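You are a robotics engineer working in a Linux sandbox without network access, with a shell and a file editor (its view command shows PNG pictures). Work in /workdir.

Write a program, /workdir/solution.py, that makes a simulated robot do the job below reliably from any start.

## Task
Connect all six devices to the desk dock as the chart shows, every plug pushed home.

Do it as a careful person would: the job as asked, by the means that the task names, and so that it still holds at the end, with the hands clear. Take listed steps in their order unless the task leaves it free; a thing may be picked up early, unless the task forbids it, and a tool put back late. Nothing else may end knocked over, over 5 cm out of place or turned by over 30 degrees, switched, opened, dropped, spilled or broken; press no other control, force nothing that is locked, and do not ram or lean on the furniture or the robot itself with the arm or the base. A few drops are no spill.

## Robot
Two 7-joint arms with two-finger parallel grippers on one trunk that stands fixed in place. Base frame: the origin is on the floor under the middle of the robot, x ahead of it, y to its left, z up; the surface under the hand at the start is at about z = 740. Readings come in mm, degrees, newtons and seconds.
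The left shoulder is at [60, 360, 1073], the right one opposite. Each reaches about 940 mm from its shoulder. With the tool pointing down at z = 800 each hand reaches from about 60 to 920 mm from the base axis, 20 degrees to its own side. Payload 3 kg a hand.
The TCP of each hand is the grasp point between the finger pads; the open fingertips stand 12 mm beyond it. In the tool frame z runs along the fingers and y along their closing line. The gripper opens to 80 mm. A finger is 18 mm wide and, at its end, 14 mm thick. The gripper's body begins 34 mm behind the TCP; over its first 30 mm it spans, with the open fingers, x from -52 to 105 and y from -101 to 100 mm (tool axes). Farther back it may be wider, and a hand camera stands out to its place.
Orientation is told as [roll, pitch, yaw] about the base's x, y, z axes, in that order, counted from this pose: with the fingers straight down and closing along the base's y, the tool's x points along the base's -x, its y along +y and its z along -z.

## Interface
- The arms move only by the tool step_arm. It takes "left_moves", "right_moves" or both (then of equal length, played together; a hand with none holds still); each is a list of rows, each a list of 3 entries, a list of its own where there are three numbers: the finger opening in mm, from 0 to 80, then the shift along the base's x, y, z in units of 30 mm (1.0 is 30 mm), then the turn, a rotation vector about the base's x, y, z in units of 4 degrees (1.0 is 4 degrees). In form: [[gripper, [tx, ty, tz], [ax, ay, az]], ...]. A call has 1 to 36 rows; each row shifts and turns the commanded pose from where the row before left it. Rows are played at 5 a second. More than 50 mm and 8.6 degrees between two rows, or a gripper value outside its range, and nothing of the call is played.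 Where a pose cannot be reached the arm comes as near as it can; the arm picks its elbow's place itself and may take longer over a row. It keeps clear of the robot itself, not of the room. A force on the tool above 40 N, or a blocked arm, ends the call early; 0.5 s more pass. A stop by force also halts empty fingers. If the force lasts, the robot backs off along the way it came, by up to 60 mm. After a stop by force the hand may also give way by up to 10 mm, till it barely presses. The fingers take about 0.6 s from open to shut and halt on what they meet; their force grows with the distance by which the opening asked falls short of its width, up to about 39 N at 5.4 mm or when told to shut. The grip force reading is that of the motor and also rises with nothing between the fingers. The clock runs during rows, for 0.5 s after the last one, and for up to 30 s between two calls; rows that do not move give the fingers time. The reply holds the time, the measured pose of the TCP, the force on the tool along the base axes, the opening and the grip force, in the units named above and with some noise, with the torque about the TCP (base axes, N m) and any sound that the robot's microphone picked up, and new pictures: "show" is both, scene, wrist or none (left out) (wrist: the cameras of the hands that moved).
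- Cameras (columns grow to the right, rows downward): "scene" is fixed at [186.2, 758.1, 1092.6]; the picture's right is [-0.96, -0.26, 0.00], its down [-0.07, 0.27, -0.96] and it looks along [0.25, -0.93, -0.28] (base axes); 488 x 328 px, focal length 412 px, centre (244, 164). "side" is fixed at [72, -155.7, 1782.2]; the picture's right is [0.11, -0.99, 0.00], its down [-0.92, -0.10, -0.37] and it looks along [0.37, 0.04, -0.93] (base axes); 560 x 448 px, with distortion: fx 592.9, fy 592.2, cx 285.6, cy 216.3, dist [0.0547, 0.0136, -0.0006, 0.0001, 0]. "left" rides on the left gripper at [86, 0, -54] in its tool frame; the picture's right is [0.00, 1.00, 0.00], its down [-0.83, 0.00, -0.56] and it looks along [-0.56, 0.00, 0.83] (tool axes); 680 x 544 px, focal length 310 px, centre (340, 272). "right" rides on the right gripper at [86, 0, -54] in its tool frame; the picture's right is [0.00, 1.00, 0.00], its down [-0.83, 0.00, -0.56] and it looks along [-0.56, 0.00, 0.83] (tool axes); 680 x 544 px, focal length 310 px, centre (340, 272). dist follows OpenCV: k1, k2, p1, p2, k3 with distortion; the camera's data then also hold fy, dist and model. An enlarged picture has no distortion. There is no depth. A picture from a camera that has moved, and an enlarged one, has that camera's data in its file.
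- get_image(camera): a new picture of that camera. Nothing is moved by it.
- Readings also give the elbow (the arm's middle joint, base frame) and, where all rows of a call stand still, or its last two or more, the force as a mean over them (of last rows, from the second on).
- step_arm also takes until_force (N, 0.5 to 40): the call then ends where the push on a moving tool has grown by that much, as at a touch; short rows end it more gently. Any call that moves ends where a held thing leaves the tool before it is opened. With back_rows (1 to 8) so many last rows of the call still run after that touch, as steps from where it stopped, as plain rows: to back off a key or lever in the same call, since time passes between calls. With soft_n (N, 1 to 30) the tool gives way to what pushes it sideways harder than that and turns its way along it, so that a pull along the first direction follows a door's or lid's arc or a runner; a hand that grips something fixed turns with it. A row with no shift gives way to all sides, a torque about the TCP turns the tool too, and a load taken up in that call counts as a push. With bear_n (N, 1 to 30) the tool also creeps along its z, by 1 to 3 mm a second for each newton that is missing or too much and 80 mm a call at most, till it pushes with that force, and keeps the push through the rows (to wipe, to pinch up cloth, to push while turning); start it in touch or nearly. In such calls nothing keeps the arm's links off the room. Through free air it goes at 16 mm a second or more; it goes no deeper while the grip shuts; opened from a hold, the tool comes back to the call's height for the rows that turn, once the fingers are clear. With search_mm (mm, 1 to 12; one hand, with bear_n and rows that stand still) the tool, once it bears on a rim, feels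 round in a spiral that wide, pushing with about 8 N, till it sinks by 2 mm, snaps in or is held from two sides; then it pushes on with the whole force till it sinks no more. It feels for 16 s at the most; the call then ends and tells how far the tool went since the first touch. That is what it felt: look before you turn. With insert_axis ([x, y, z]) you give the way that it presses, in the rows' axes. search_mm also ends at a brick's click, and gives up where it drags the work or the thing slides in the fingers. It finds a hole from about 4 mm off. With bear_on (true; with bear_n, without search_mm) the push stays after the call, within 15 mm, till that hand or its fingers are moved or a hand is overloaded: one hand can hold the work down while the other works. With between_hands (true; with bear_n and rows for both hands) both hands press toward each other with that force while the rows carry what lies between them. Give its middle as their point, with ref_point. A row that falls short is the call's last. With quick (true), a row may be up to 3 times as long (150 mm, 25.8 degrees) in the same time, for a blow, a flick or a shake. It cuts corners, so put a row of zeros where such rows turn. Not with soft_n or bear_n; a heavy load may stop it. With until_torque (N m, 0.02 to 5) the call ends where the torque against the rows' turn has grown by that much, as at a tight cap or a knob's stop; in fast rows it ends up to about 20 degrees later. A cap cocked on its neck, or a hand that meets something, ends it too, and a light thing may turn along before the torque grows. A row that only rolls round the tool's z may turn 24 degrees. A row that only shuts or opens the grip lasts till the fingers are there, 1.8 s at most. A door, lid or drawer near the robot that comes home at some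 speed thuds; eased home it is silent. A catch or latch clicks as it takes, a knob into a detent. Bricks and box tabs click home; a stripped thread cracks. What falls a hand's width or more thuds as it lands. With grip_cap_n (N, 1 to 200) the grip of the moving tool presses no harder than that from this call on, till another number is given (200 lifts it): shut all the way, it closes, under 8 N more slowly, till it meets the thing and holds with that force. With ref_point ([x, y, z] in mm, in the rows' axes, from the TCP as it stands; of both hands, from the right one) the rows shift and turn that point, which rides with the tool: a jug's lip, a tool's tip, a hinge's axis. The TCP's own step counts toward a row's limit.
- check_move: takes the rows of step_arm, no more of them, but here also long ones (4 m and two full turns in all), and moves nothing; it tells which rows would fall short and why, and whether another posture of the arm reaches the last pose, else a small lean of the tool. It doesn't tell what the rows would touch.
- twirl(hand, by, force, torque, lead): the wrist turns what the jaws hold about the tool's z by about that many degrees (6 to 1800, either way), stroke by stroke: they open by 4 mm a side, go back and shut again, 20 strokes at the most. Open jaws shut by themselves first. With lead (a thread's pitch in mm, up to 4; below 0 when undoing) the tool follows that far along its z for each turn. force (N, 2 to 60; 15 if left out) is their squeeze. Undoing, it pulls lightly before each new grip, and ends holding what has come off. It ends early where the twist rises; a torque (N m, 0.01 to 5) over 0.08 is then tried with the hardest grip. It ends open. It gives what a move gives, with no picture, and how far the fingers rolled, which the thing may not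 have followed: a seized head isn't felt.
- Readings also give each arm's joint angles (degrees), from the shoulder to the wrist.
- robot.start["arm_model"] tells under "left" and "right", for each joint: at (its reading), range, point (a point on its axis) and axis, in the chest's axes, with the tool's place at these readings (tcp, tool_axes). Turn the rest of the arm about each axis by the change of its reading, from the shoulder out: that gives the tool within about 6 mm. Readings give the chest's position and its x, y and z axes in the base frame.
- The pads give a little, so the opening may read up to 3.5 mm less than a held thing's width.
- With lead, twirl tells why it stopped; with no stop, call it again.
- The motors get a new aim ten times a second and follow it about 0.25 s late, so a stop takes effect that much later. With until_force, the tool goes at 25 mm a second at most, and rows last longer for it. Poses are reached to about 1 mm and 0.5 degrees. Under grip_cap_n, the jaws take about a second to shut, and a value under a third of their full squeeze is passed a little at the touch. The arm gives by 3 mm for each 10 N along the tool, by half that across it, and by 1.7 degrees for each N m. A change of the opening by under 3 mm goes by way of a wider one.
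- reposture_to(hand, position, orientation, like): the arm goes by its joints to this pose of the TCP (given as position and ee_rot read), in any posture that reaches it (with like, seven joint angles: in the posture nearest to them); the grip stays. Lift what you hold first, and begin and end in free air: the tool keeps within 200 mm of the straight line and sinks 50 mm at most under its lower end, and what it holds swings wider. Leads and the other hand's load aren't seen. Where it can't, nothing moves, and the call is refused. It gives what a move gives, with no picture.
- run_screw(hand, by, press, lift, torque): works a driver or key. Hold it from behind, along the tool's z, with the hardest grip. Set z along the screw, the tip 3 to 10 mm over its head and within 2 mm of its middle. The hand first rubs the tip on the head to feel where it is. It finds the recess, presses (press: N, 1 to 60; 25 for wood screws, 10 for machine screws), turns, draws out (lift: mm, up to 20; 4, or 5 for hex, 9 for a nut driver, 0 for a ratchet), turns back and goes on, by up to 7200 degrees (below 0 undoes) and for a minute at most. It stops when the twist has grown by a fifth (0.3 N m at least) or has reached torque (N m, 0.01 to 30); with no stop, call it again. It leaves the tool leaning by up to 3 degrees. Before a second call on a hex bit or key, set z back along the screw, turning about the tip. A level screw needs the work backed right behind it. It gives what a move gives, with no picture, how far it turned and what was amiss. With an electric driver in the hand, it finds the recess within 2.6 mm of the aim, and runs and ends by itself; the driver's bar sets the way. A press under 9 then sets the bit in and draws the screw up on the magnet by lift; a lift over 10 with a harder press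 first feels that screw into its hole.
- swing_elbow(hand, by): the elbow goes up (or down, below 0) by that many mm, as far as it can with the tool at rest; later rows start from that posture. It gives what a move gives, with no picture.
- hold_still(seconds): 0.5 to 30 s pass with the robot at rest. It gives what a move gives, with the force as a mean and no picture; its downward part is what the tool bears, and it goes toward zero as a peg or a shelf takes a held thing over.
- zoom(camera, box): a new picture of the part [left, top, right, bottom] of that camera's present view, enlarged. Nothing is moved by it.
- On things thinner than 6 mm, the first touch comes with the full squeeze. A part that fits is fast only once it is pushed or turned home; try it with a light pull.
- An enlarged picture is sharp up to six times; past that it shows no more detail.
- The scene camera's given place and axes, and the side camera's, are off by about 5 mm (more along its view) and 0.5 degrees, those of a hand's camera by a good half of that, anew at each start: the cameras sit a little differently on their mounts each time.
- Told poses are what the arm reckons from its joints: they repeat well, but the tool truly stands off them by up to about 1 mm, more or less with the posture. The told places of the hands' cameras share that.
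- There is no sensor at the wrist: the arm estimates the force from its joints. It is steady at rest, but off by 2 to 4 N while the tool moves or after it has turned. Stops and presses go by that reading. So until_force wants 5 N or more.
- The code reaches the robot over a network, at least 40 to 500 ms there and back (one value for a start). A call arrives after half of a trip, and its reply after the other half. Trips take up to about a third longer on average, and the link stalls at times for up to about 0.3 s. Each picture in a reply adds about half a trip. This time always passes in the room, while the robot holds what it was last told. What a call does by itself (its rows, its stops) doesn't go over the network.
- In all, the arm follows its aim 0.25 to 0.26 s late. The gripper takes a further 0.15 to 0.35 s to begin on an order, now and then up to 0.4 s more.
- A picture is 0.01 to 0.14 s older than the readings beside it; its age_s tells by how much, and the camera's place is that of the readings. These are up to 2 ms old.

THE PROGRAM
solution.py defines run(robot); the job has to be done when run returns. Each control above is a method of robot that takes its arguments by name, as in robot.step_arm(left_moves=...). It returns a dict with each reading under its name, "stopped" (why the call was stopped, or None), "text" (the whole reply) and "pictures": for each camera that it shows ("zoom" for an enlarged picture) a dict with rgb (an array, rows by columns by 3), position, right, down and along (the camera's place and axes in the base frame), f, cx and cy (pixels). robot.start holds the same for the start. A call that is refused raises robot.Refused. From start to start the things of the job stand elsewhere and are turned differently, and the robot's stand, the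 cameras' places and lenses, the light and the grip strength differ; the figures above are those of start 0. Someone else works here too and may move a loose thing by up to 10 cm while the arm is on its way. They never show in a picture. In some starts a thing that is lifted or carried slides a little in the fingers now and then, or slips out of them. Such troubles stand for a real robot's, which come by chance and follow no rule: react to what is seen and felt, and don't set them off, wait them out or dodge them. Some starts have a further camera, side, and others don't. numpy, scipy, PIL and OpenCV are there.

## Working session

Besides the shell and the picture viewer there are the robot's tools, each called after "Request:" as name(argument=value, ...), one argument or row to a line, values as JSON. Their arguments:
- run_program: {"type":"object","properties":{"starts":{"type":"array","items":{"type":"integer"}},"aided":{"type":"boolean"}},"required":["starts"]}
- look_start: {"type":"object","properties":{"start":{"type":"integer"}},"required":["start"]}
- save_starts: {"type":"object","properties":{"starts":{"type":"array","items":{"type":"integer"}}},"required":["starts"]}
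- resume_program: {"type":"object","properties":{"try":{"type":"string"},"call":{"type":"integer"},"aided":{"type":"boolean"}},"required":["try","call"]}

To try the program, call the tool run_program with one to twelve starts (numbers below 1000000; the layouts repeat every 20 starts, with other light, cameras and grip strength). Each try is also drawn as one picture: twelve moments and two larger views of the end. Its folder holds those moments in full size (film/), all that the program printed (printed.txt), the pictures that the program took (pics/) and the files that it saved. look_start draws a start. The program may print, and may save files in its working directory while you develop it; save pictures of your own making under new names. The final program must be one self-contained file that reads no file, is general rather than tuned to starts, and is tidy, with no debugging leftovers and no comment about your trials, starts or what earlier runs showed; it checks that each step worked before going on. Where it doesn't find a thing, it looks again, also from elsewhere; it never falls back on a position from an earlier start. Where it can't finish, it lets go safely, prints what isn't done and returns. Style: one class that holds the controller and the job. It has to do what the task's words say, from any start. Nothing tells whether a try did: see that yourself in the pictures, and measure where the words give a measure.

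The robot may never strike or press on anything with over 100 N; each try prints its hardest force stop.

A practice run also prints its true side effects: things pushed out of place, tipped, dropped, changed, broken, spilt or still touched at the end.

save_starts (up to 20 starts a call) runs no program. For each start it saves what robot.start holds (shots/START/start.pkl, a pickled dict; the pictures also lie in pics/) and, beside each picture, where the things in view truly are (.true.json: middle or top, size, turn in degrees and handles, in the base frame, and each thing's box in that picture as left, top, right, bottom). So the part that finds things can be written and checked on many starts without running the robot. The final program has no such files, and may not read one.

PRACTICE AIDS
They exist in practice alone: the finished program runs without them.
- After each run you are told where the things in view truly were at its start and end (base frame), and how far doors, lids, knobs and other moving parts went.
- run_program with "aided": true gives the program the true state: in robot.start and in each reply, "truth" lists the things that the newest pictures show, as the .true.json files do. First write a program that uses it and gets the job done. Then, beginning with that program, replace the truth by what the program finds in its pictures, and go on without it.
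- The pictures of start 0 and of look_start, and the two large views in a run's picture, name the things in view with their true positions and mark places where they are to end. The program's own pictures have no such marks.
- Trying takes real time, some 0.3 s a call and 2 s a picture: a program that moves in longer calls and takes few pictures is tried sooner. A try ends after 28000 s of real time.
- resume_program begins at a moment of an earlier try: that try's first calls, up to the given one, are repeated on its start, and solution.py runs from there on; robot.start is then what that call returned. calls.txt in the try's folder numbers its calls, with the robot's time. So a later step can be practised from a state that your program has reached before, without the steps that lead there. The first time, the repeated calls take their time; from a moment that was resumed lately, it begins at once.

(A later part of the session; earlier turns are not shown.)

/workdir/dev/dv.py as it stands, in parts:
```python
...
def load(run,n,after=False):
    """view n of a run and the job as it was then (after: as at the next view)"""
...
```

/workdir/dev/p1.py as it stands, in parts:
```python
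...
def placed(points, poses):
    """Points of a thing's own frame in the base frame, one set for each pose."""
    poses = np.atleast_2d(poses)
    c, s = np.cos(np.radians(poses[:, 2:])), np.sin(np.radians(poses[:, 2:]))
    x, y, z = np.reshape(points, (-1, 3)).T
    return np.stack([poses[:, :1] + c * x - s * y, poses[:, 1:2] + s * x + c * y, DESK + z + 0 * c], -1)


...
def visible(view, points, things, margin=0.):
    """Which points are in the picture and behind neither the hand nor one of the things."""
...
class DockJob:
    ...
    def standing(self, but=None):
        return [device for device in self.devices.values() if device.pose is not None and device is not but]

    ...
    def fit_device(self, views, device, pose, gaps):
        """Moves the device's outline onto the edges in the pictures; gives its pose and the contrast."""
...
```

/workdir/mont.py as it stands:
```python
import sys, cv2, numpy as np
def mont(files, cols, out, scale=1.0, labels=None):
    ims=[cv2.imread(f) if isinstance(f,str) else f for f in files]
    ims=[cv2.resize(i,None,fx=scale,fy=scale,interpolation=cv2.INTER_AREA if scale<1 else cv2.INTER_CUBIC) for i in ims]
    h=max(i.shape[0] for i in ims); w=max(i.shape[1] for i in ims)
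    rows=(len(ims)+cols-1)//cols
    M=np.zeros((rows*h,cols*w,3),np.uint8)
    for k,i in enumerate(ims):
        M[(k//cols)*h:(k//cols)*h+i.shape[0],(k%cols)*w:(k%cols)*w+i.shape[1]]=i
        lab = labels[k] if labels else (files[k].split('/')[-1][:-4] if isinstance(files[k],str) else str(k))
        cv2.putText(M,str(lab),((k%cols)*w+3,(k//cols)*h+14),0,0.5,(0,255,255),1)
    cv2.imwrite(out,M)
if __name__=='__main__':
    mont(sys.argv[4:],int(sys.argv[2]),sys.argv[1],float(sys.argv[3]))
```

```bash
cd /workdir/dev; sed -n 310,366p p1.py
```

```text
    # ------------------------------------------------------------------ pictures

    def look(self, hand, target=None, zoom=1):
        """A picture from the hand's camera, enlarged about target if asked, with its place put right."""
        if target is None:
            picture = self.robot.get_image(camera=hand)['pictures'][hand]
        else:
            position, axes = self.pose(hand)
            x, y, z = (target - position) @ axes - CAMERA
            middle = np.array([340, 272]) + 310 * np.array([y, -.827 * x - .563 * z]) / (.827 * z - .563 * x)
            size = np.array([5, 4]) * round(136 / zoom)
            corner = np.clip(middle - size / 2, 0, [680, 544] - size).astype(int)
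            picture = self.robot.zoom(camera=hand, box=[*corner.tolist(), *(corner + size).tolist()])['pictures']['zoom']
        u, _, v = np.linalg.svd(np.array([picture[k] for k in ('right', 'down', 'along')], float))
        view = Thing(hand=hand, rgb=picture['rgb'], eye=np.array(picture['position'], float), axes=u @ v, f=picture['f'],
                     centre=np.array([picture['cx'], picture['cy']]), pose=self.pose(hand),
                     opening=self.state[hand + '_gripper_width'], load=self.load[hand])
        return self.develop(view)

    def develop(self, view):
        hand, (tcp, axes) = view.hand, view.pose
        tones = np.log(cv2.GaussianBlur(view.rgb.astype(np.float32), (0, 0), .6) + 4) @ TONE.T
        if hand not in self.mount:
            self.mount[hand] = self.mount_error(view, tones[..., 0])
        sight = (tcp - view.eye) / np.linalg.norm(tcp - view.eye)
        view.eye = view.eye + axes @ self.mount[hand][:3]
        view.axes = view.axes @ Rotation.from_rotvec(sight * self.mount[hand][3], degrees=True).as_matrix().T
        if hand not in self.grey:
            spots = np.array([on_finger(FINGER_GREY, side, view.opening) for side in (-1, 1)])
            self.grey[hand] = np.median(sample(tones, project(view, tcp + spots @ axes.T)), (0, 1))
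        view.tones = tones - self.grey[hand]
        view.clear, view.shares = np.ones(tones.shape[:2], np.float32), None
        parts = [on_finger(part, side, view.opening) for part in FINGER for side in (-1, 1)]
        for part in parts + [np.maximum(PALM[0], [-99, -999, -60])] + ([view.load.corners] if view.load else []):
            hull = cv2.convexHull(project(view, tcp + part @ axes.T).round().astype(np.int32))
            cv2.fillConvexPoly(view.clear, hull, 0)
        view.clear = cv2.erode(view.clear, np.ones((7, 7), np.uint8))
        return view

    @staticmethod
    def mount_error(view, brightness):
        """How the camera sits off its told place (shift, roll), from the edges of the finger pads."""
        tcp, axes = view.pose
        points, inward = [], []
        for side, (a, b) in itertools.product((-1, 1), PAD_EDGES):
            line = tcp + on_finger(np.vstack([np.linspace(a, b, 10)[1:-1], PAD_MIDDLE]), side, view.opening) @ axes.T
            pixels = project(view, line)
            normal = (pixels[-2] - pixels[0])[::-1] * [1, -1]
            points.append(line[:-1])
            inward += [normal * np.sign(normal @ (pixels[-1] - pixels[0])) / np.linalg.norm(normal)] * 8
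        points, inward = np.vstack(points), np.array(inward)
        swing = np.radians(np.cross((tcp - view.eye) / np.linalg.norm(tcp - view.eye), points - tcp))
        weights, error = np.tile(np.repeat([1, 1, .5, .5], 8), 2), np.zeros(4)
        for gap, steps, reach, rounds in ((3., (1.5, 1.5, 1.5, 0), 7, 1), (1., (.4, .4, .4, .2), 2, 4)):
            soft = cv2.GaussianBlur(brightness, (0, 0), gap * .6)

            def score(errors):
```

```bash
cd /workdir/dev; sed -n 1,340p p2.py
```

```text
    # ------------------------------------------------------------------ moving

    def pose(self, hand):
        return np.array(self.state[hand + '_position'], float), tool_axes(*self.state[hand + '_ee_rot'])

    def width(self, hand):
        return self.state[hand + '_gripper_width']

    def tucked(self, hand):
        return self.state[hand + '_joint angles'][4] > 12

    def rows(self, hand, poses, pace):
        """Rows that take the hand through the poses, with a pause at each."""
        rows, opening = [], float(self.opening[hand])
        for start, goal in zip([self.pose(hand), *poses], poses):
            shift, turn = offset(start, goal)
            count = int(max(np.linalg.norm(shift) / pace, np.linalg.norm(turn) / 7)) + 1
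            rows += [[opening, (shift / count / 30).tolist(), (turn / count / 4).tolist()]] * count
            rows.append([opening, [0, 0, 0], [0, 0, 0]])
        return rows

    def move(self, hand, *poses, pace=40., **options):
        """Moves through the poses; tells whether that went without a stop."""
        rows = self.rows(hand, poses, pace)
        for first in range(0, len(rows), 36):
            self.state = self.robot.step_arm(**{hand + '_moves': rows[first:first + 36]}, **options)
            if self.state['stopped']:
                return False
        return True

    def shift(self, hand, shift, **options):
        return self.move(hand, moved(self.pose(hand), shift), **options)

    def reach(self, hand, *poses, pace=40., within=4.):
        """Moves through the poses in free air and makes sure that the hand is at the last."""
        for route in (poses, poses[-1:], poses[-1:]):
            if not self.move(hand, *route, pace=pace):
                raise RuntimeError(f"the {hand} hand was stopped: {self.state['stopped']}")
            miss = max(np.linalg.norm(part) for part in offset(self.pose(hand), poses[-1]))
            if miss < within or miss > 25:
                break
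        if miss > 4:
            raise RuntimeError(f'the {hand} hand falls short')

    def set_fingers(self, hand, opening):
        self.opening[hand] = opening
        self.shift(hand, 0)

    def let_go(self, hand, opening, way):
        """Opens the fingers and draws them back along their length."""
        self.set_fingers(hand, opening)
        self.load[hand] = None
        self.shift(hand, -way * self.pose(hand)[1][:, 2], pace=15.)

    def travel(self, hand, goal, *but):
        """Goes to a pose by the shortest way that keeps clear of things."""
        start, cloud, load = self.pose(hand), self.obstacles(*but), self.load[hand]
        opening = max(self.width(hand), self.opening[hand])
        ends = self.clearance([start, goal], opening, cloud, load)
        routes = [[start, *[(np.r_[p[0] - back, p[1], max(p[2], DESK + height)], axes) for p, axes in (start, goal)], goal]
                  for height in ((0, 75, 110) if load else (0, 110, 160, 220, 270)) for back in (0, 25, 60, 120)]
        routes.sort(key=lambda route: sum(np.linalg.norm(b[0] - a[0]) for a, b in zip(route, route[1:])))
        best = None
        for route in routes:
            route = [start] + [b for a, b in zip(route, route[1:]) if np.linalg.norm(b[0] - a[0]) > 0 or b[1] is not a[1]]
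            poses = along(route)
            apart = [np.linalg.norm([p - end[0] for p, _ in poses], axis=1) for end in (start, goal)]
            needed = np.minimum(12, np.minimum(ends[0] + apart[0] / 6, ends[1] + apart[1] / 6) - 1.5)
            lack = (needed - self.clearance(poses, opening, cloud, load)).max()
            if best is None or lack < best[0]:
                best = lack, route
            if lack <= 0:
                break
        self.note('travel', hand, [r[0].round().tolist() for r in best[1][1:]], 'lean', round(lean_of(goal)), 'lack', round(best[0], 1), 'ends', ends.round(1))  #D
        if best[0] > 6:
            raise RuntimeError(f'no free way for the {hand} hand')
        self.reach(hand, *best[1][1:], pace=25. if load else 45.)

    def reposture(self, hand, position, joints):
        """Rises well above the desk, and goes by the joints to that place and posture."""
        x, y, z = self.pose(hand)[0]
        if z < DESK + 245:
            try:
                self.travel(hand, stance((np.clip(x, 420, 480), y, DESK + 260), 0))
            except RuntimeError:
                self.shift(hand, [-20, 0, 120], pace=15.)
        self.state = self.robot.reposture_to(hand=hand, position=list(position), orientation=[0, 0, 0], like=list(joints))
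        if self.state['stopped']:
            raise RuntimeError(f"the {hand} arm was stopped: {self.state['stopped']}")

    def park(self, hand):
        rest = (380, 410 * HANDS[hand], 1150)
        if np.linalg.norm(self.pose(hand)[0] - rest) > 20:
            self.reposture(hand, rest, RESTING)

    def take_over(self, side):
        """Gives the hand of that side, ready for work, while the other gets out of its way."""
        hand, other = ('left', 'right') if side > 0 else ('right', 'left')
        self.park(other)
        if not self.tucked(hand) or self.state[hand + '_joint angles'][4] > 150:
            self.reposture(hand, (430, 260 * HANDS[hand], 1020), TUCKED)
        return hand

    def vantage(self, place, yaw, lean, back, height):
        """A roomy pose that has the camera so far behind and above a place, or else farther off."""
        cloud = self.obstacles()
        for extra in range(0, 300, 15):
            eye, axes = stance(place - (back + .7 * extra) * heading(yaw) + (height + extra) * UP, lean, yaw)
            pose = eye - axes @ CAMERA, axes
            if self.clearance([pose], 80, cloud)[0] > 18:
                break
        return pose

    # ------------------------------------------------------------------ surveying

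    def look_with_both(self, x, middle, spread, z, lean):
        for hand in HANDS:
            if self.pose(hand)[0][2] < DESK + 235 or self.tucked(hand):
                self.park(hand)
        self.opening = dict.fromkeys(HANDS, 80.)
        rows = {hand: self.rows(hand, [stance((x, middle + side * spread, z), lean)], 45.) for hand, side in HANDS.items()}
        count = max(map(len, rows.values()))
        self.state = self.robot.step_arm(**{hand + '_moves': own + own[-1:] * (count - len(own)) for hand, own in rows.items()})
        return [self.look(hand) for hand in HANDS]

    def survey(self):
        """Finds the dock, the devices and the plugs, from further places as long as a device is missing."""
        views = self.look_with_both(440, -35, 265, 990, -20) + self.look_with_both(620, -35, 265, 1060, -15)
        for x, spread in ((520, 200), (380, 200), (680, 330), (None, None)):
            if self.confirm(views, self.dock) or self.find_device(views, self.dock, .55):
                break
            if x is None:
                raise RuntimeError('the dock is not to be seen')
            views += self.look_with_both(x, -35, spread, 1080, -10)
        if self.rail is None:
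            self.rail, self.middle = self.dock.pose[0] + self.dock.depth + 8, self.dock.pose[1]
        others = [device for device in self.devices.values() if device is not self.dock]
        for back, spread, lean, least in ((-10, 320, -10, .65), (120, 400, 0, .63), (40, 220, -10, .6), (200, 300, 0, .55)):
            views += self.look_with_both(min(self.rail - back, 740), self.middle, spread, 1060, lean)
            others = [device for device in others if not self.confirm(views, device)]
            others = [device for device in others if not self.find_device(views, device, least)]
            self.note('devices', *[f'{d.name}{d.pose}' for d in self.devices.values()], 'missing', [d.name for d in others])  #D
            if not others:
                break
        self.scan(views, self.desk_area())
        self.note('plugs', *[f'{p.colour}{p.pose.round()}{p.quality:.2f}' for p in self.plugs])  #D

    def desk_area(self):
        return np.array([self.rail - 390, self.rail, self.middle - 590, self.middle + 540])

    def search_plugs(self, hand, colour):
        """Looks over the hand's half of the desk, from further places as long as a plug is missing."""
        self.opening[hand] = 80.
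        for back, across in ((200, 200), (230, 0), (170, 380), (280, 150), (140, 100)):
            if len(self.loose(colour)) == len(self.open_ports(colour)):
                return
            self.travel(hand, stance((max(self.rail - back, 380), self.middle + HANDS[hand] * across, DESK + 235), -10))
            self.scan([self.look(hand)], self.desk_area())

    def locate(self, device):
        """Looks at a device from close by, and searches for it if it isn't where it was; gives the hand."""
        for attempt in range(3):
            if device.pose is not None:
                hand = self.take_over(1 if device is self.dock else device.pose[1] - self.middle)
                self.opening[hand] = 80.
                back = 110 if device.pose[0] > self.rail else 170
                self.travel(hand, self.vantage(spot(device.pose, 0, 0, 0), 0, 6, back, device.height + 120))
                views = [self.look(hand)]
                if self.confirm(views, device):
                    return hand
                if not attempt and self.find_device(views, device):
                    continue
            self.survey()
        raise RuntimeError(f'the {device.name} is not to be seen')

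    # ------------------------------------------------------------------ setting the devices against the rail

    def push_pose(self, device, lean, face):
        """The hand's pose with its fingertips at a face that stands square at that x."""
        tips = 11.7 * np.sin(np.radians(lean)) + 9 * np.cos(np.radians(lean))
        return stance((face - tips, device.pose[1], DESK + (55 if device is self.dock else 45)), lean)

    def plan_push(self, device, opening, first):
        """The x to which the hand can push the device's face from first on, and the least lean for that."""
        flush, cloud = self.rail - device.depth, self.obstacles(device)
        own = placed(device.skin[device.skin[:, 2] > 75], (flush, device.pose[1], 0))[0]
        faces, plans = np.linspace(first - 14, flush, 25), [(0, 0)]
        for lean in (14, 32, 43):
            poses = [self.push_pose(device, lean, face) for face in faces]
            if self.clearance(poses[-1:], opening, own)[0] > 3:
                free = np.cumprod(self.clearance(poses, opening, cloud) > 3).sum()
                plans.append((faces[free - 1] if free else 0, lean))
        self.note('push plans', device.name, round(flush, 1), np.round(plans).tolist())  #D
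        return max(plans, key=lambda plan: min(plan[0], flush - self.slack(device)))

    @staticmethod
    def slack(device):
        """The power bank takes no plug, so it only has to be out of the way."""
        return 18 if device.name == 'power bank' else 0

    def seat(self, device):
        """Pushes a device square against the rail, which then takes the push of its plug."""
        face, slack, device.seated = None, self.slack(device), False
        for tolerance in range(5, 12):
            hand = self.locate(device)
            skew = np.radians(abs(device.pose[2])) * max(device.width, device.depth) / 2
            if face is not None and max(abs(device.pose[0] - face), 2.4 * skew) < tolerance:
                self.place_rail(face + device.depth - 2)
                if self.rail - device.depth - face < tolerance:
                    device.pose, device.seated = np.array([face, device.pose[1], 0.]), True
                    return
            if device.pose[0] > self.rail:
                self.fetch(hand, device)
            elif slack and self.rail - device.depth - device.pose[0] < slack + 3:
                device.seated = True
                return
            else:
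                face = self.push(hand, device)
                if face is None:
                    return
        raise RuntimeError(f'the {device.name} does not come to stand against the rail')

    def place_rail(self, stop):
        """The rail stands at the farthest x to which the back of a device has been pushed."""
        if stop > self.rail + 2:
            for device in self.standing():
                device.seated = False
        self.stops.append(stop)
        self.rail = max(self.stops)

    def push(self, hand, device):
        """One push with both fingertips; gives the x at which the face stopped, None if there is no room."""
        flush, yaw, opening = self.rail - device.depth, device.pose[2], min(device.width - 40, 62)
        first = min(device.pose[0] - device.width / 2 * abs(np.sin(np.radians(yaw))), flush)
        farthest, lean = self.plan_push(device, opening, first)
        if farthest < min(first + 6, flush):
            return None
        self.opening[hand] = opening
        self.travel(hand, moved(self.push_pose(device, lean, first - 14), -2 * UP))
        beyond = 50 if device is self.dock else 5 if farthest == flush else 0
        self.shove(hand, (farthest + beyond - first + 14) * AHEAD)
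        for drag in range(4):
            face = self.pose(hand)[0][0] - self.push_pose(device, lean, 0)[0][0]
            self.note('pushed', device.name, 'short', round(flush - face, 1), self.state[hand + '_wrist_force'], bool(self.state['stopped']))  #D
            if beyond != 5 or flush - face < 2 or abs(yaw) < 3 or drag == 3:
                break
            # Wedged on a rear corner: draw the front sideways, round that corner.
            across = np.sign(yaw) * min(flush - face, 10) * device.depth / device.width
            self.shift(hand, (flush + 2 - face) * AHEAD + across * LEFT, pace=2., until_force=16)
            device.pose[1] = self.pose(hand)[0][1]
        self.shift(hand, -25 * AHEAD, pace=15.)
        device.pose = np.array([face, device.pose[1], 0.])
        return face

    def shove(self, hand, way):
        """Pushes, rising a little so as not to pin the thing down, and on after a stop while that gains ground."""
        goal = moved(self.pose(hand), way + min(.07 * way[0], 6) * UP)
        for _ in range(6):
            before = self.pose(hand)[0][0]
            if self.move(hand, goal, pace=2.5, until_force=16) or self.pose(hand)[0][0] < before + 2.5:
                return
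            if self.pose(hand)[0][0] > goal[0][0] - 7:
                return

    def plan_carry(self, device):
        """A grip from above and a free place before the rail, for a device that stands behind it."""
        box, side = [box for box in device.boxes if box.half.min() > 10][-1], np.sign(device.pose[1] - self.middle)
        whole, fixed = self.obstacles(*self.plugs), self.obstacles(device, *self.plugs)
        places = [np.array([self.rail - device.depth - gap, self.middle + side * across, 0.])
                  for gap in (8, 30, 55, 80) for across in range(150, 411, 6)]
        best = None
        for lean, short in itertools.product((12, 0, 24, -10), (4, 12, 20)):
            grip = Thing(lean=lean, ahead=box.middle[0] - short * (box.half[0] > 25), above=box.middle[2] + box.half[2] - 21)
            grasp = holding(grip, device.pose, 0)
            room = self.clearance(along([moved(grasp, 50 * UP), grasp]), 80, whole).min()
            load = self.as_load(device, grasp)
            for place in places if room > 1 else []:
                cost = (self.rail - place[0]) / 2 + abs(place[1] - device.pose[1]) / 8 + abs(lean - 12) + short ** 2 / 10 + 40 / room
                if best is None or cost < best[0] - 1:
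                    down = holding(grip, place, 0)
                    seated = holding(grip, (self.rail - device.depth - 20, *place[1:]), 0)
                    flank = fixed[(fixed[:, 2] < DESK + 40)]
                    free = min(self.clearance([down, moved(down, 40 * UP)], 80, fixed).min() + 10,
                               self.clearance([down, seated], 0, flank, load).min())
                    cost += 6 * max(24 - free, 0)
                    if free > 12 and (best is None or cost < best[0]):
                        best = cost, grip, place
        if best is None:
            raise RuntimeError(f'no way to carry the {device.name}')
        return best[1:]

    def fetch(self, hand, device):
        """Lifts a device over the rail and sets it down before it."""
        grip, place = self.plan_carry(device)
        self.note('carry', grip, place)  #D
        ground = np.array([place[0] - 45, self.rail, place[1] - device.width / 2 - 20, place[1] + device.width / 2 + 20])
        for plug in list(self.plugs):
            points = placed(plug.skin, plug.pose)[0, :, :2]
            if ((points > ground[::2]) & (points < ground[1::2])).all(1).any():
                self.clear_away(hand, plug, ground[0] - 25)
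        self.opening[hand] = 80.
        self.travel(hand, holding(grip, device.pose, 65))
        if not self.confirm([self.look(hand)], device):
            return
        grasp, down, cloud = holding(grip, device.pose, 0), holding(grip, place, 0), self.obstacles(device)
        load = self.as_load(device, grasp)
        routes = [[moved(pose, height * UP) for pose in (grasp, *via, down)] for height in (68, 80, 95, 130, 146, 190)
                  for via in ([], [(np.r_[grasp[0][0], down[0][1:]], down[1])], [(np.r_[grasp[0][0] + 15, down[0][1:]], down[1])])]
        route = next((route for route in routes if self.clearance(along(route), 80, cloud, load).min() > 9), routes[-1])
        self.reach(hand, moved(grasp, 42 * UP), within=1.)
        if self.move(hand, grasp, pace=5., until_force=8):
            self.set_fingers(hand, 0)
            self.note('route', [r[0].round().tolist() for r in route], self.width(hand))  #D
            if 30 < self.width(hand) < device.width + 3:
                if self.move(hand, *route, moved(down, 22 * UP), pace=18.):
                    device.pose = place
                elif self.width(hand) > 30:
                    down = grasp
                    self.move(hand, (np.r_[self.pose(hand)[0][:2], route[0][0][2] + 15], self.pose(hand)[1]),
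                              moved(route[0], 15 * UP), moved(grasp, 35 * UP), pace=12.)
                if self.width(hand) > 30:
                    self.move(hand, moved(down, -2 * UP), pace=2., until_force=7)
        self.let_go(hand, 80, 50)

    # ------------------------------------------------------------------ picking plugs up and laying them down

    def plan_grip(self, plug, port):
        """The best grip with which the hand fits at the plug and, if one is given, at the port."""
        cloud, width, best = self.obstacles(plug, port), plug.lead.width, None
        hanging = [(-BODY - BOOT - d, 0, PORT_HEIGHT - d / 4) for d in range(0, 60, 3)]
        cables = np.vstack([self.cables] + [placed(hanging, other.pose)[0] for other in self.plugged(port)])
        cables = cables[np.linalg.norm(cables - spot(plug.pose, -BODY, 0, 0), axis=1) < 55]
        q = local(cables, plug.pose)
        cables = cables[(np.abs(q[:, 1]) > 6) | (q[:, 0] > -BODY) | (q[:, 2] > 6)]
        for lean, back in itertools.product((6, 14, 22, 28, 32, 36), (12, 16, 20, 24, 26, 28)):
            if lean > 14 and abs(plug.pose[2]) > 48:
                continue
            tips = 12 * np.cos(np.radians(lean)) + 9 * np.sin(np.radians(lean))
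            grip = Thing(lean=lean, ahead=-back, above=tips + 1.6 - plug.lead.height / 2, width=width)
```

```bash
cd /workdir/dev; sed -n 341,700p p2.py
```

```text
            cost = abs(lean - 12) / 4 + abs(back - 15 - lean / 5) / 2
            if port:
                room = self.clearance([holding(grip, self.port_pose(port), PORT_HEIGHT)], width + 2, cloud)[0]
                cost += 20 / min(room, 6) if room > 1.5 else np.inf
            grasp = holding(grip, plug.pose, plug.axis)
            for gap in (7, 4.5, 2.5) if best is None or cost < best[0] else ():
                room = self.clearance([grasp, moved(grasp, 15 * UP)], width + 2 * gap, cloud).min()
                crossed = min(self.clearance([grasp], opening, cables)[0] for opening in (0, width + 2 * gap)) < 0
                total = cost + 8 / gap + (12 / min(room, 6) if room > 1 else np.inf) + 6 * crossed
                if total < (best[0] if best else np.inf):
                    best = total, Thing(**vars(grip), opening=width + 2 * gap)

    def plan_draw(self, view, plug):
        """Where to grip a plug's lead and where to draw it to, so that the plug comes to lie in the open."""
        cloud, best = self.obstacles(plug), None
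        others = sum(self.share(view, colour) for colour in LEADS if colour != plug.colour)
        others = np.float32(softened(view, others, 1.5, spot(plug.pose, 0, 0, 0)) > .5)

        def crowding(pose, *area):
            return sample(others, project(view, placed(level(area, 4 - DESK, 2.), pose))).mean()
        lanes = [self.port_pose(port)[1] for port in self.open_ports(plug.colour) if port.device.pose is not None]
        for pose in self.trace(view, plug):
            for yaw in np.clip(pose[2] * np.array([1, .5, 0]), -40, 40):
                grasp, jaws = stance(spot(pose, 0, 0, 12), 0, yaw), (*pose[:2], yaw)
                if abs(yaw - pose[2]) > 45 or self.clearance([grasp, moved(grasp, 20 * UP)], 24, cloud).min() < 1.5:
                    continue
                apart = np.linalg.norm(plug.pose[:2] - pose[:2])
                effort = abs(apart - 53 - 20 * (self.draws[plug.colour] // 2 % 4)) / 3 + abs(yaw - pose[2]) / 10
                effort += 400 * crowding(jaws, -11, 12, -12, 13) + 200 * crowding(jaws, -11, 12, -26, 27)
                for turn, way in itertools.product(range(-60, 61, 20), (45, 70)):
                    drawn = stance(grasp[0] + 2 * UP - way * heading(turn), 0)
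                    towed = Thing(colour=plug.colour, pose=plug.pose * [1, 1, .3] - min(1, 60 / apart) * way * heading(turn))
                    cost = effort + way / 10 + min([abs(towed.pose[1] - lane) for lane in lanes], default=0) / 6
                    cost += max(335 - drawn[0][0], 0) + 200 * crowding(towed.pose, -38, 16, -22, 23)
                    if best is None or cost < best[0]:
                        cost += self.awkwardness(towed, 20, cloud) / 4
                    if (best is None or cost < best[0]) and self.clearance(along([grasp, drawn]), 4, cloud).min() > 1:
                        best = cost, grasp, drawn, towed.pose
        if best is None:
            raise RuntimeError(f'the {plug.colour} lead is out of reach of the fingers')
        self.note('DRAW', plug.colour, plug.pose, round(best[0]), best[1][0], best[2][0], best[3])  #D
        return best[1:]

    def awkwardness(self, plug, margin, cloud):
        """What speaks against a plug lying there: the loops of other leads, and lack of room to grip it."""
        usual = holding(Thing(lean=14, ahead=-20, above=15.5), plug.pose, 0)
        room = self.clearance([usual], LEADS[plug.colour].width + 10, cloud)[0]
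        return 6 * sum(self.intrusion(colour, plug, margin) for colour in LEADS) + 60 * max(6 - room, 0)

    def draw_out(self, hand, view, plug):
        """Draws a plug over the desk by its lead."""
        self.missed.discard(plug.colour)
        grasp, drawn, towed = self.plan_draw(view, plug)
        self.draws[plug.colour] += 1
        self.opening[hand] = 24.
        self.travel(hand, moved(grasp, 22 * UP), plug)
        self.reach(hand, moved(grasp, 9 * UP), within=1.)
        self.move(hand, moved(grasp, -3 * UP), pace=1.5, until_force=5)
        # Fully shut fingers would squeeze the lead out.
        self.set_fingers(hand, 2.5)
        self.move(hand, drawn, pace=5., until_force=10)
        self.let_go(hand, 16, 30)
        plug.pose = towed

    def plug_for(self, port):
        """Of a lead's loose plugs, the one at the port's end of it."""
        outward = -port.side if port.device is self.dock else port.side
        return max(self.loose(port.colour), key=lambda plug: plug.pose[1] * outward)

    def sight_plug(self, hand, plug, port):
        """Looks at a plug from close by until it lies where the camera was aimed, and in the open; gives it as seen."""
        draws = 0
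        for _ in range(7):
            self.take_over(HANDS[hand])
            grip = self.plan_grip(plug, port)
            self.opening[hand], lean = 44., grip.lean if grip else 10
            place = spot(plug.pose, -BODY / 2, 0, 0)
            self.travel(hand, self.vantage(place, np.clip(plug.pose[2], -45, 45), lean, 100, 125 - 1.5 * lean))
            view = self.look(hand)
            self.scan([view], np.array([place[0] - 90, min(place[0] + 130, self.rail), place[1] - 140, place[1] + 140]), .42)
            seen = list(self.plugs)
            self.search_plugs(hand, plug.colour)
            if not self.loose(plug.colour):
                break
            old = plug.pose
            plug = self.plug_for(port) if port else min(self.loose(plug.colour), key=lambda p: np.abs(p.pose - old)[:2].sum())
            self.note('sighted', plug.colour, old, '->', plug.pose, round(plug.quality, 2))  #D
            if any(plug is other for other in seen) and np.linalg.norm(plug.pose[:2] - old[:2]) < 35:
                awkward = plug.colour in self.missed or self.covered(view, plug) or not self.plan_grip(plug, None)
                if not awkward or draws == 2:
                    return plug
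                draws += 1
                self.attempt(self.draw_out, hand, view, plug)
        raise RuntimeError(f'the {plug.colour} plug is not to be seen')

    def seek_plug(self, hand, port):
        self.search_plugs(hand, port.colour)
        if not self.loose(port.colour):
            raise RuntimeError(f'no loose {port.colour} plug is to be seen')
        return self.sight_plug(hand, self.plug_for(port), port)

    def grasp(self, hand, plug, grip):
        """Closes the fingers on a plug, and notes in the grip how it sits in them."""
        grasp = holding(grip, plug.pose, plug.axis)
        self.note('pick', plug.colour, grip)  #D
        self.opening[hand] = grip.opening
        self.travel(hand, moved(grasp, 22 * UP), plug)
        self.reach(hand, moved(grasp, 14 * UP), within=.8)
        if not self.move(hand, grasp, pace=3., until_force=9):
            self.shift(hand, .7 * UP)
        for second in (False, True):
            if second:
                # A cable may lie beside the plug: close above it.
                self.set_fingers(hand, grip.opening)
                self.move(hand, moved(grasp, 4.2 * UP))
            ahead, _, above = local(self.pose(hand)[0], plug.pose) - plug.axis * UP
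            if above > grip.above + 6:
                break
            self.set_fingers(hand, 0)
            self.note('gripped', round(self.width(hand) - grip.width, 1), 'ahead', round(ahead, 1), 'high', round(above - grip.above, 1), self.state[hand + '_wrist_force'])  #D
            if abs(self.width(hand) - grip.width + .8) < 1.5:
                grip.ahead, grip.above = ahead, above
                self.plugs = [other for other in self.plugs if other is not plug]
                self.load[hand] = self.as_load(plug, holding(grip, plug.pose, plug.axis))
                self.load[hand].grip = grip
                return
        self.missed.add(plug.colour)
        self.let_go(hand, grip.opening, 35)
        raise RuntimeError(f'the fingers did not close on the {plug.colour} plug alone')

    def pick(self, hand, plug, grip, alone=True):
        """Grips and lifts a plug, after drawing it from under a cable that lies across its front.
        If it has to come alone and another lead comes with it, it is put back."""
        self.grasp(hand, plug, grip)
        start, cloud = self.pose(hand), self.obstacles()
        draped = np.abs(local(self.cables, plug.pose)[:, :2] - [4, 0]) < [plug.lead.tip + 4, plug.lead.width / 2 + 10]
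        self.note('draped', draped.all(1).sum())  #D
        for back in (32, 24, 16) if draped.all(1).sum() > 12 else ():
            drawn = moved(start, 5 * UP - back * heading(plug.pose[2]))
            if drawn[0][0] > 335 and self.clearance(along([start, drawn]), grip.width, cloud, self.load[hand]).min() > .5:
                self.move(hand, drawn, pace=6., until_force=12)
                break
        low = self.pose(hand)
        self.shift(hand, (start[0][2] + PORT_HEIGHT + 18 - plug.axis - low[0][2]) * UP, pace=12.)
        self.check_hold(hand)
        if alone and self.entangled(self.look(hand, self.pose(hand)[0], 3)):
            self.move(hand, low, pace=4., until_force=9)
            self.let_go(hand, grip.opening, 35)
            self.plugs.append(self.new_plug(plug.colour, plug.pose + (low[0] - start[0]) * [1, 1, 0]))
            self.missed.add(plug.colour)
            raise RuntimeError(f'another lead came along with the {plug.colour} plug')

    def check_hold(self, hand):
        load = self.load[hand]
        if self.width(hand) < load.grip.width - 4:
            self.let_go(hand, load.grip.width + 5, 35)
            raise RuntimeError(f'the {load.thing.colour} plug slipped out of the fingers')

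    def lay_down(self, hand, limit):
        """Lays the held plug on a free spot nearby, with its front short of that x."""
        self.check_hold(hand)
        load = self.load[hand]
        plug, grip = load.thing, load.grip
        x, y = self.pose(hand)[0][:2]
        cloud, best = self.obstacles(), None
        for front, across in itertools.product(np.arange(limit, min(limit, 370) - 1, -15), range(-96, 97, 8)):
            plug.pose = pose = np.array([front, y + across, 0.])
            cables = np.abs(local(self.cables, pose)[:, :2] + [BODY / 2, 0]) < [BODY / 2 + 8, plug.lead.width / 2 + 18]
            cost = np.hypot(front + grip.ahead - x, across) + min(cables.all(1).sum(), 60)
            if best is None or cost < best[0]:
                cost += self.awkwardness(plug, 32, cloud)
            if best is None or cost < best[0]:
                cost += 60 * max(6 - self.clearance([holding(grip, pose, plug.axis)], grip.width + 10, cloud, load)[0], 0)
            if best is None or cost < best[0]:
                best = cost, pose
        plug = self.new_plug(plug.colour, best[1])
        down = holding(grip, plug.pose, plug.axis)
        self.note('lay down', plug.colour, best)  #D
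        self.travel(hand, moved(down, 35 * UP))
        self.reach(hand, moved(down, 14 * UP))
        self.move(hand, down, pace=2.5, until_force=7)
        self.let_go(hand, grip.width + 10, 35)
        self.plugs.append(plug)

    def clear_away(self, hand, plug, limit):
        """Moves a plug that lies in the way, or where it can't be gripped well, to a free spot."""
        plug = self.sight_plug(hand, plug, None)
        grip = self.plan_grip(plug, None)
        if not grip:
            raise RuntimeError(f'the {plug.colour} plug is out of reach of the fingers')
        self.pick(hand, plug, grip)
        self.lay_down(hand, limit)

    # ------------------------------------------------------------------ plugging in

    def in_the_way(self, port):
        return [plug for plug in self.plugs if self.intrusion(port.colour, plug, 20)]

    def connect(self, port):
        if not port.device.seated:
            self.seat(port.device)
        if not port.device.seated:
            raise RuntimeError(f'no room to push the {port.device.name} against the rail')
        hand = self.take_over(port.side)
        plug = self.seek_plug(hand, port)
        for other in self.in_the_way(port):
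            self.note('WAY', other.colour, other.pose, round(self.intrusion(port.colour, other, 20)))  #D
            self.attempt(self.clear_away, hand, other, self.rail - 112)
            plug = self.seek_plug(hand, port)
        if not self.plan_grip(plug, port):
            self.clear_away(hand, plug, self.rail - 150)
            plug = self.seek_plug(hand, port)
        grip = self.plan_grip(plug, port)
        if not grip:
            raise RuntimeError(f'no room for the fingers at the {port.colour} plug')
        self.pick(hand, plug, grip, port.tries < 4)
        self.line_up(hand, port)
        if not self.push_home(hand, port):
            self.inspect(port, doubtful=True)

    def line_up(self, hand, port):
        """Sights the port over the held plug, and brings the tip before it."""
        grip, tip, device = self.load[hand].grip, LEADS[port.colour].tip, port.device

        def aim(gap, rise=0.):
            return holding(grip, self.port_pose(port), PORT_HEIGHT + rise, tip + gap)
        self.travel(hand, aim(30, 18))
        self.reach(hand, aim(30, -7 - max(grip.lean - 14, 0) / 4))
        self.check_hold(hand)
        (side, up), quality = self.find_port(self.look(hand, spot(self.port_pose(port), 0, 0, PORT_HEIGHT), 4), port, 8)
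        self.note('port', port.colour, device.name, round(side, 1), round(up, 1), round(quality, 2))  #D
        if quality < (.8 if port.tries < 3 else .6) or abs(up - 1) > 4:
            device.seated = False
            raise RuntimeError(f'the {port.colour} port of the {device.name} is not where it was')
        device.pose[1] += side
        self.reach(hand, aim(15), aim(5), pace=10., within=.7)
        self.check_hold(hand)

    def push_home(self, hand, port):
        """Pushes the held plug in and lets go of it; tells whether it was heard to click."""
        lead, device = LEADS[port.colour], port.device
        home, way = holding(self.load[hand].grip, self.port_pose(port), PORT_HEIGHT), heading(device.pose[2])
        self.move(hand, moved(home, 5 * way), pace=2.5, until_force=24)
        searched = False
        for step in range(10):
            clicked = 'snap' in str(self.state.get('heard'))
            short = (home[0] - self.pose(hand)[0]) @ way
            entered = short < lead.tip - 3
            self.note('INSERT', port.colour, device.name, 'snap', clicked, 'short', (home[0] - self.pose(hand)[0]).round(1), self.state[hand + '_wrist_force'], bool(self.state['stopped']), self.state.get('heard'))  #D
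            slipped, hard = self.width(hand) < lead.width - 4, way @ self.state[hand + '_wrist_force'] < -26
            if clicked or slipped or hard or step == 9 or (searched and not entered):
                break
            if entered:
                self.shift(hand, 2.5 * way)
            else:
                self.shift(hand, 0, bear_n=20, search_mm=5, insert_axis=way.tolist())
                searched = True
        port.filled, device.seated = clicked or entered, device.seated and short > -9
        if not port.filled:
            self.shift(hand, -25 * way, pace=8.)
            raise RuntimeError(f'the {port.colour} plug does not enter the port of the {device.name}')
        self.let_go(hand, lead.width + 5, 35)
        return clicked

    def inspect(self, port, doubtful=False):
        """Tells whether all is well at a filled port. An empty port is noted; a plug that stands
        out, or isn't clearly seen, is gripped and pushed in."""
        least = -6 if port.pressed else -2.2
        for again in (False, True):
            if again:
                self.locate(port.device)
            hand, home = self.take_over(port.side), self.port_pose(port)
            self.opening[hand] = 44.
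            self.travel(hand, self.vantage(spot(home, -BODY / 2, 0, 0), 0, 14, 110, 135))
            view = self.look(hand)
            if self.find_port(view, port, 8)[1] > .85:
                port.filled = port.pressed = False
                return False
            plug = self.fit_plug([view], self.new_plug(port.colour, home, PORT_HEIGHT), self.standing(), (3.5, 2.5, 1.5, 1))
            ahead, side, _ = local(spot(plug.pose, 0, 0, 0), home)
            seen = plug.quality > .33 and abs(side) < 4 and -plug.lead.tip < ahead < 12
            self.note('inspect', port.colour, port.device.name, round(ahead, 1), round(side, 1), round(plug.pose[2] - home[2]), round(plug.quality, 2))  #D
            if seen and least < ahead < 8:
                break
        if (ahead > least and not doubtful) if seen else port.pressed:
            return True
        plug.pose = np.r_[spot(home, ahead if seen else 0, 0, 0)[:2], home[2]]
        grip, port.pressed = self.plan_grip(plug, port), True
        if grip:
            port.filled = seen
            self.grasp(hand, plug, grip)
            self.push_home(hand, port)
        return False

    # ------------------------------------------------------------------ the job

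    def attempt(self, step, *things):
        """Runs a step and gives its result; if it fails, says why and frees the hands."""
        try:
            return step(*things)
        except (RuntimeError, self.robot.Refused) as trouble:
            print(f'{self.state["time"]:.0f} s: {trouble}')
            self.note('TROUBLE', trouble)  #D
        for hand in HANDS:
            try:
                if self.load[hand]:
                    self.lay_down(hand, self.rail - 150)
            except (RuntimeError, self.robot.Refused):
                if self.load[hand]:
                    self.shift(hand, (DESK + 17 - self.pose(hand)[0][2]) * UP, pace=4., until_force=7)
                    self.let_go(hand, self.width(hand) + 10, 40)

    def drawback(self, port):
        """What speaks against doing this port next. A lead goes into the dock first, inner leads before the
        outer ones that loop round them, and no lead should come to lie on another's plug."""
        early = port.device is not self.dock and len(self.open_ports(port.colour)) > 1
        inner = sum(encloses(port.colour, colour) for colour in LEADS if self.open_ports(colour))
        idle = not self.tucked('left' if port.side > 0 else 'right')
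        return 50 * port.tries + 140 * (early + inner) + 10 * idle + 15 * len(self.in_the_way(port))

    def seat_all(self):
        """Seats the dock, then side by side the devices, the foremost first."""
        others = sorted(self.standing(self.dock), key=lambda d: d.pose[0] if d.pose[0] < self.rail else 0)
        left = [device for device in others if device.pose[1] > self.middle]
        right = [device for device in others if device.pose[1] <= self.middle]
        for device in [self.dock] + 2 * left + 2 * right:
            if not device.seated:
                self.attempt(self.seat, device)

    def work(self):
        for _ in range(2):
            if self.rail is None:
                self.attempt(self.survey)
        for _ in range(4 if self.rail else 0):
            if not all(port.filled for port in self.ports):
                self.seat_all()
            while ports := [port for port in self.ports if not port.filled and port.tries < 5]:
                port = min(ports, key=self.drawback)
                self.note('NEXT', port.colour, port.device.name, *[f'{p.colour[:3]}{self.drawback(p):.0f}' for p in ports])  #D
                port.tries += 1
                self.attempt(self.connect, port)
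            first = 1 if self.tucked('left') else -1
            filled = sorted((p for p in self.ports if p.filled), key=lambda p: (-first * p.side, -first * self.port_pose(p)[1]))
            if all([self.attempt(self.inspect, port) for port in filled]):
                break
        for hand in HANDS:
            self.attempt(self.park, hand)
        for port in self.ports:
            if not port.filled:
                print(f'Not done: the {port.colour} plug in the {port.device.name}.')


def run(robot):
    DockJob(robot).work()
```

```bash
cd /workdir/dev; cat dv.py; echo ------; cat cv3.py; echo ------; cat build.py; echo -----; cat lg.sh; echo ----; cat sh.sh; echo; ls /workdir; ls /workdir/tries 2>/dev/null | tail -30; nproc; df -h /workdir | tail -1
```

```text
import pickle,sys,time,functools,os,glob
sys.path.insert(0,'/workdir')
from mont import mont
exec(open('/workdir/dev/p1.py').read()+open('/workdir/dev/p2.py').read())
np.set_printoptions(suppress=True,precision=2,linewidth=200)
DockJob.note=lambda s,*a: print(*a) if getattr(s,'loud',0) else None
def raw(run,n):
    d=pickle.load(open(f'/workdir/runs/{run}/x_{n}.pkl','rb'))
    u,_,vt=np.linalg.svd(np.array([d['right'],d['down'],d['along']],float))
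    return Thing(rgb=d['rgb'],eye=np.array(d['position'],float),axes=u@vt,f=d['f'],centre=np.array([d['cx'],d['cy']]),pose=(d['tcp'],d['R']),opening=d['w'],truth=d['truth'],hand=d['cam'],load=None)
def gam(im,g=0.7): return np.ascontiguousarray((255*(np.clip(im,0,255)/255.)**g).astype(np.uint8))
def newjob(): return DockJob(Thing(start={}))
def rdir(run): return sorted(glob.glob(f'/workdir/runs/{run}*' if '_' not in str(run) else '/workdir/runs/'+run.replace('_','_start')))[0]
def load(run,n,after=False):
    """view n of a run and the job as it was then (after: as at the next view)"""
    R=rdir(run); d=pickle.load(open(f'{R}/v{n:03d}.pkl','rb')); J=newjob(); s=d['job']
    if after and os.path.exists(f'{R}/v{n+1:03d}.pkl'): s=pickle.load(open(f'{R}/v{n+1:03d}.pkl','rb'))['job']
    for k,(p,se) in s['dev'].items(): J.devices[k].pose,J.devices[k].seated=p,se
    for c,p,q in s['plugs']: J.plugs.append(J.new_plug(c,p)); J.plugs[-1].quality=q
    for p,f in zip(J.ports,s['filled']): p.filled=f
    J.rail,J.middle,J.mount,J.grey,J.cables=s['rail'],s['middle'],s['mount'],s['grey'],s['cables']
    v=Thing(**d['view']); v.rgb=cv2.imdecode(v.rgb,1)[:,:,::-1].copy(); v.truth=d['truth']
    return J,J.develop(v)
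def draw(v,things,im=None,sc=1):
    if im is None: im=cv2.resize(gam(v.rgb[:,:,::-1]),None,fx=sc,fy=sc,interpolation=cv2.INTER_CUBIC)
    for t in things:
        if t.pose is None: continue
        for b in (t.boxes if hasattr(t,'name') else t.boxes[:2]):
            p,n=outline(b,local(v.eye,t.pose),2)
            for e in p.reshape(-1,2,3):
                if ((placed(e,t.pose)[0]-v.eye)@v.axes[2]).min()<10: continue
                u=(project(v,placed(e,t.pose))[0]+.5)*sc-.5
                if np.abs(u).max()<3000: cv2.line(im,tuple((u[0]*16).astype(int)),tuple((u[1]*16).astype(int)),(255,0,255),1,cv2.LINE_AA,4)
    return im
------
from dv import *
import re
from multiprocessing import Pool
jobs=[]
for f in sorted(glob.glob('../runs/020*/log.txt')+glob.glob('../runs/022*/log.txt')+glob.glob('../runs/024*/log.txt')):
    v=0; run=f.split('/')[2].replace('start','')
    for l in open(f):
        if l.startswith('VIEW'): v=int(l.split()[1])
        if l.startswith('port '): jobs.append((run,v,l.split()[1]))
def f(j):
    run,n,c=j; J,v=load(run,n)
    return run,n,c,[J.entangled(v)]
if __name__=='__main__':
    R=Pool(2).map(f,jobs); print(len(R))
    for r in R:
        if max(r[3])>0.03: print(*r,end=' | ')
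------
import sys
src=open('/workdir/dev/p1.py').read()+open('/workdir/dev/p2.py').read()
if sys.argv[1:]==['final']:
    src=''.join(l for l in src.splitlines(True) if not l.rstrip().endswith('#D'))
else:
    src+=open('/workdir/dev/dbg.py').read()
compile(src,'solution.py','exec')
open('/workdir/solution.py','w').write(src); print(len(src.splitlines()),'lines')
-----
#!/bin/bash
# summary of runs
for r in /workdir/runs/$1*; do echo "== $(basename $r) $(tail -1 $r/printed.txt)"; python3 - $r <<'P'
import sys,re
L=open(sys.argv[1]+'/log.txt').read().split('\n'); o=[]; t=0; v=0
for l in L:
    m=re.match(r'\s+#(\d+) t([\d.]+)',l)
    if m:
        t=float(m[2]); n=m[1]
        if 'passed its limit' in l or 'block' in l: o.append(f'[STOP#{n}]')
        h=re.search(r"heard[^']*",l)
        if h and 'snap' not in h[0]: o.append(f'[{h[0]}#{n}]')
    w=l.split()
    if not w: continue
    if w[0]=='VIEW': v=w[1]
    if w[0]=='TROUBLE': o.append(f'\n  !! t{t:.0f} #{n} v{v} {l[8:120]}\n')
    if w[0]=='WAY': o.append(f'WAY({w[1][:3]} {w[-1]})')
    if w[0]=='carry': o.append('CARRY')
    if w[0]=='lay': o.append('LAY')
    if w[0]=='draped' and int(w[1])>12: o.append(f'dr{w[1]}')
    if w[0]=='NEXT': o.append(f'{w[1][:3]}/{w[2][:3]}')
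    if w[0]=='port' and (float(w[-1])<.85 or abs(float(w[-3]))>3.5): o.append(f'port(v{v} {" ".join(w[-3:])})')
    if w[0]=='INSERT' and 'False short' in l: o.append('~')
    if w[0]=='inspect' and (float(w[-1])<.36 or not -3.5<float(w[-4])<5): o.append(f'insp(v{v} {w[1][:3]} {" ".join(w[-4:])})')
print(' ',*o)
P
done
----
#!/bin/bash
awk -v a=$2 -v b=$3 '{ if (match($0,/#[0-9]+ t/)) n=substr($0,RSTART+1,RLENGTH-3)+0; if (n>=a && n<=b) print }' /workdir/runs/${1/_/_start}/log.txt | sed -E 's/stopped in row ([0-9]+) \(\w+ hand\): the force on the tool/STOP\1/; s/ el\[[^]]*\]//; s/ q\[[^]]*\]//; s/changed by as much as was aske.*//; s/^ +//' | cut -c1-${4:-170}

dev
mont.py
pics
runs
shots
solution.py
start0
v
2
/dev/vda        252G  5.4G   76G   7% /
```

```bash
cd /workdir/dev; cat dbg.py; cat > cf1.py <<'E'
from dv import *
from multiprocessing import Pool
jobs=[]
for f in sorted(glob.glob('../runs/024*/log.txt')+glob.glob('../runs/025*/log.txt')):
    v=0; run=f.split('/')[2].replace('start','')
    for l in open(f):
        if l.startswith('VIEW'): v=int(l.split()[1])
        if l.startswith('sighted '): jobs.append((run,v,l.split()[1]))
def f(j):
    run,n,c=j; J,v=load(run,n); out=[]
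    for d in J.standing():
        front=placed([(0,y,z) for y in np.linspace(-.5,.5,5)*d.width for z in (2,d.height/2,d.height)],d.pose)
        vis=visible(v,front,J.standing(d)).mean()
        if vis>.3:
            pose,q=J.fit_device([v],d,d.pose,(4,2.5,1.5,1))
            out.append((run,n,d.name,round(vis,2),round(q,2),(pose-d.pose).round(1),round(np.linalg.norm(v.eye[:2]-d.pose[:2]))))
    return out
if __name__=='__main__':
    R=sum(Pool(2).map(f,jobs),[]); print(len(jobs),len(R))
    pickle.dump(R,open('cf1.pkl','wb'))
    for lim in (.3,.6,.9):
        S=[r for r in R if r[3]>lim]; bad=[r for r in S if r[4]<.48 or np.abs(r[5]).max()>6]
        print(lim,len(S),len(bad))
    for r in bad: print(*r)
E
time python cf1.py
```

```text
# ---- development wrapper
import pickle, time, traceback
np.set_printoptions(suppress=True, precision=1, linewidth=250)
class Tap:
    def __init__(s, robot, log):
        s.r, s.log, s.start, s.Refused, s.n, s.truth = robot, log, robot.start, robot.Refused, 0, None
    def __getattr__(s, name):
        def call(**kw):
            r = getattr(s.r, name)(**kw); s.n += 1
            s.truth = r.get('truth')
            if 'time' in r and 'left_position' in r:
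                hs = [h for h in HANDS if h + '_moves' in kw or kw.get('hand') == h] or ['left']
                ex = [l[:150] for l in r['text'].split('\n') if not any(l.startswith(k) for k in ("time", "left_", "right_", "chest", "left joints", "right joints", "stops so", "head pan"))]
                for h in hs:
                    s.log.write(f"    #{s.n} t{r['time']} {h[0]} n{len(kw.get(h + '_moves', []))} p{r[h + '_position']} r{r[h + '_ee_rot']} F{r[h + '_wrist_force']} w{r[h + '_gripper_width']} el{[round(e) for e in r[h + '_elbow']]} q{[round(e) for e in r[h + '_joint angles']]} {r['stopped'] or ''} {ex or ''}\n")
            return r
        return call
class Dev(DockJob):
    def __init__(s, robot):
        s.log = open('log.txt', 'w', buffering=1); s.nv = 0
        super().__init__(Tap(robot, s.log))
    def note(s, *a):
        s.log.write(' '.join(str(x) for x in a) + '\n')
    def snapshot(s):
        return pickle.loads(pickle.dumps(dict(dev={k: (d.pose, d.seated) for k, d in s.devices.items()}, plugs=[(p.colour, p.pose, getattr(p, 'quality', 0)) for p in s.plugs], filled=[p.filled for p in s.ports], rail=s.rail, middle=s.middle, mount=s.mount, grey=s.grey, cables=s.cables.astype(np.float32)[:4000])))
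    def develop(s, view):
        d = dict(vars(view)); d['rgb'] = cv2.imencode('.jpg', view.rgb[:, :, ::-1], [cv2.IMWRITE_JPEG_QUALITY, 97, cv2.IMWRITE_JPEG_SAMPLING_FACTOR, cv2.IMWRITE_JPEG_SAMPLING_FACTOR_444])[1]
        view = super().develop(view)
        pickle.dump(dict(view=d, job=s.snapshot(), truth=s.robot.truth), open(f'v{s.nv:03d}.pkl', 'wb'))
        s.note(f'VIEW {s.nv} #{s.robot.n} cpu {time.process_time():.0f}'); s.nv += 1
        return view
def run(robot):
    job = Dev(robot)
    try:
        job.work()
    except Exception:
        print(traceback.format_exc()[-1200:])
    print('t', job.state['time'], 'views', job.nv, 'calls', job.robot.n)
    job.note('END', job.snapshot()['dev'])
219 658
0.3 658 246
0.6 367 120
0.9 134 47
024_61 41 power bank 0.93 0.68 [ 7.8  4.4 -0. ] 232
024_67 22 speaker 1.0 0.58 [ 6.6  2.  -4.6] 221
024_67 27 power bank 0.93 0.77 [-4.4 -6.4  4. ] 211
024_67 29 drive 1.0 0.82 [14.6 -2.6 -0.4] 159
024_71 22 microphone 1.0 0.56 [-2.8 -4.6 11.7] 219
024_71 29 power bank 1.0 0.64 [-0.2 -5.8 11.9] 196
024_72 26 drive 1.0 0.76 [ 6.8 -1.2  2.5] 150
024_72 30 power bank 1.0 0.76 [-2.4  7.4 -6.9] 295
024_72 35 projector 0.93 0.48 [  8.2 -11.2   2.2] 260
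024_72 44 power bank 0.93 0.87 [ 3.2 -4.  13.3] 332
024_72 46 projector 1.0 0.52 [ 1.4  3.  -6.5] 204
024_75 22 projector 1.0 0.47 [  8.4 -11.8   4.6] 239
024_75 24 projector 0.93 0.42 [  3.4 -12.4  10. ] 231
024_78 21 power bank 1.0 0.99 [ 9.   8.  12.4] 404
024_78 33 drive 1.0 0.86 [ 9.2 -0.8  1.4] 250
024_79 24 dock 0.93 0.6 [-1.6 -9.4  2.1] 292
024_79 24 drive 1.0 0.69 [ 5.8  8.  12.2] 544
024_79 24 power bank 1.0 0.88 [14.2 -7.4 25.7] 464
024_79 39 drive 0.93 0.79 [ 6.6  0.  -3.9] 227
024_79 43 dock 0.93 0.58 [ 1.8 -8.8 -2.9] 437
024_81 37 microphone 1.0 0.54 [ 16.4  -5.2 -28.1] 482
024_81 41 dock 1.0 0.47 [ 0.8 12.6  0.7] 277
024_81 62 power bank 0.93 0.8 [-12.   -7.6  -8.6] 249
024_82 36 drive 0.93 0.85 [ 7.2 -2.4  2.3] 201
024_84 26 microphone 0.93 0.75 [ 7.8 -2.2  3.1] 266
024_84 36 drive 1.0 0.74 [ 6.4 -0.6 -3.1] 222
024_90 20 microphone 0.93 0.65 [-3.6 -9.6 21.9] 227
024_90 26 power bank 1.0 0.62 [ -3.4 -12.2  10.7] 332
024_90 33 drive 1.0 0.81 [ 6.6 -1.6  4.5] 203
024_90 33 power bank 0.93 0.64 [ -1.    5.4 -18.6] 233
025_81 1 dock 1.0 0.52 [2.2 9.4 0.2] 277
025_81 3 power bank 0.93 0.38 [-13.4 -14.8  -9.5] 157
025_81 4 power bank 0.93 0.49 [  0.2 -12.2  12.1] 136
025_81 4 microphone 1.0 0.52 [ 3.8 -0.2 -6.9] 489
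025_81 5 power bank 1.0 0.38 [ -4.2  -4.4 -14.5] 118
025_81 6 power bank 0.93 0.47 [  0.8 -11.8  12.6] 136
025_81 7 power bank 1.0 0.38 [ -6.6  -4.2 -17.4] 118
025_81 8 power bank 1.0 0.45 [ -4.2 -11.6   8.3] 120
025_81 9 power bank 1.0 0.46 [ -1.6 -10.8   8.3] 120
025_81 11 power bank 1.0 0.42 [-5.  -5.8  1.2] 111
025_81 12 power bank 1.0 0.45 [ -2.  -11.    7.9] 120
025_81 14 power bank 1.0 0.43 [10.  -6.8  1.4] 131
025_81 14 microphone 1.0 0.51 [ 11.2   9.2 -30. ] 496
025_81 15 power bank 0.93 0.4 [-21.6  -4.  -12.1] 184
025_81 16 power bank 1.0 0.41 [-5.6 -6.4  0.7] 119
025_81 18 dock 0.93 0.48 [-0.8 -7.   2.5] 217
025_81 18 power bank 1.0 0.37 [ 19.6  -2.4 -16.2] 140
real	0m19.325s
user	0m34.004s
sys	0m3.507s
```

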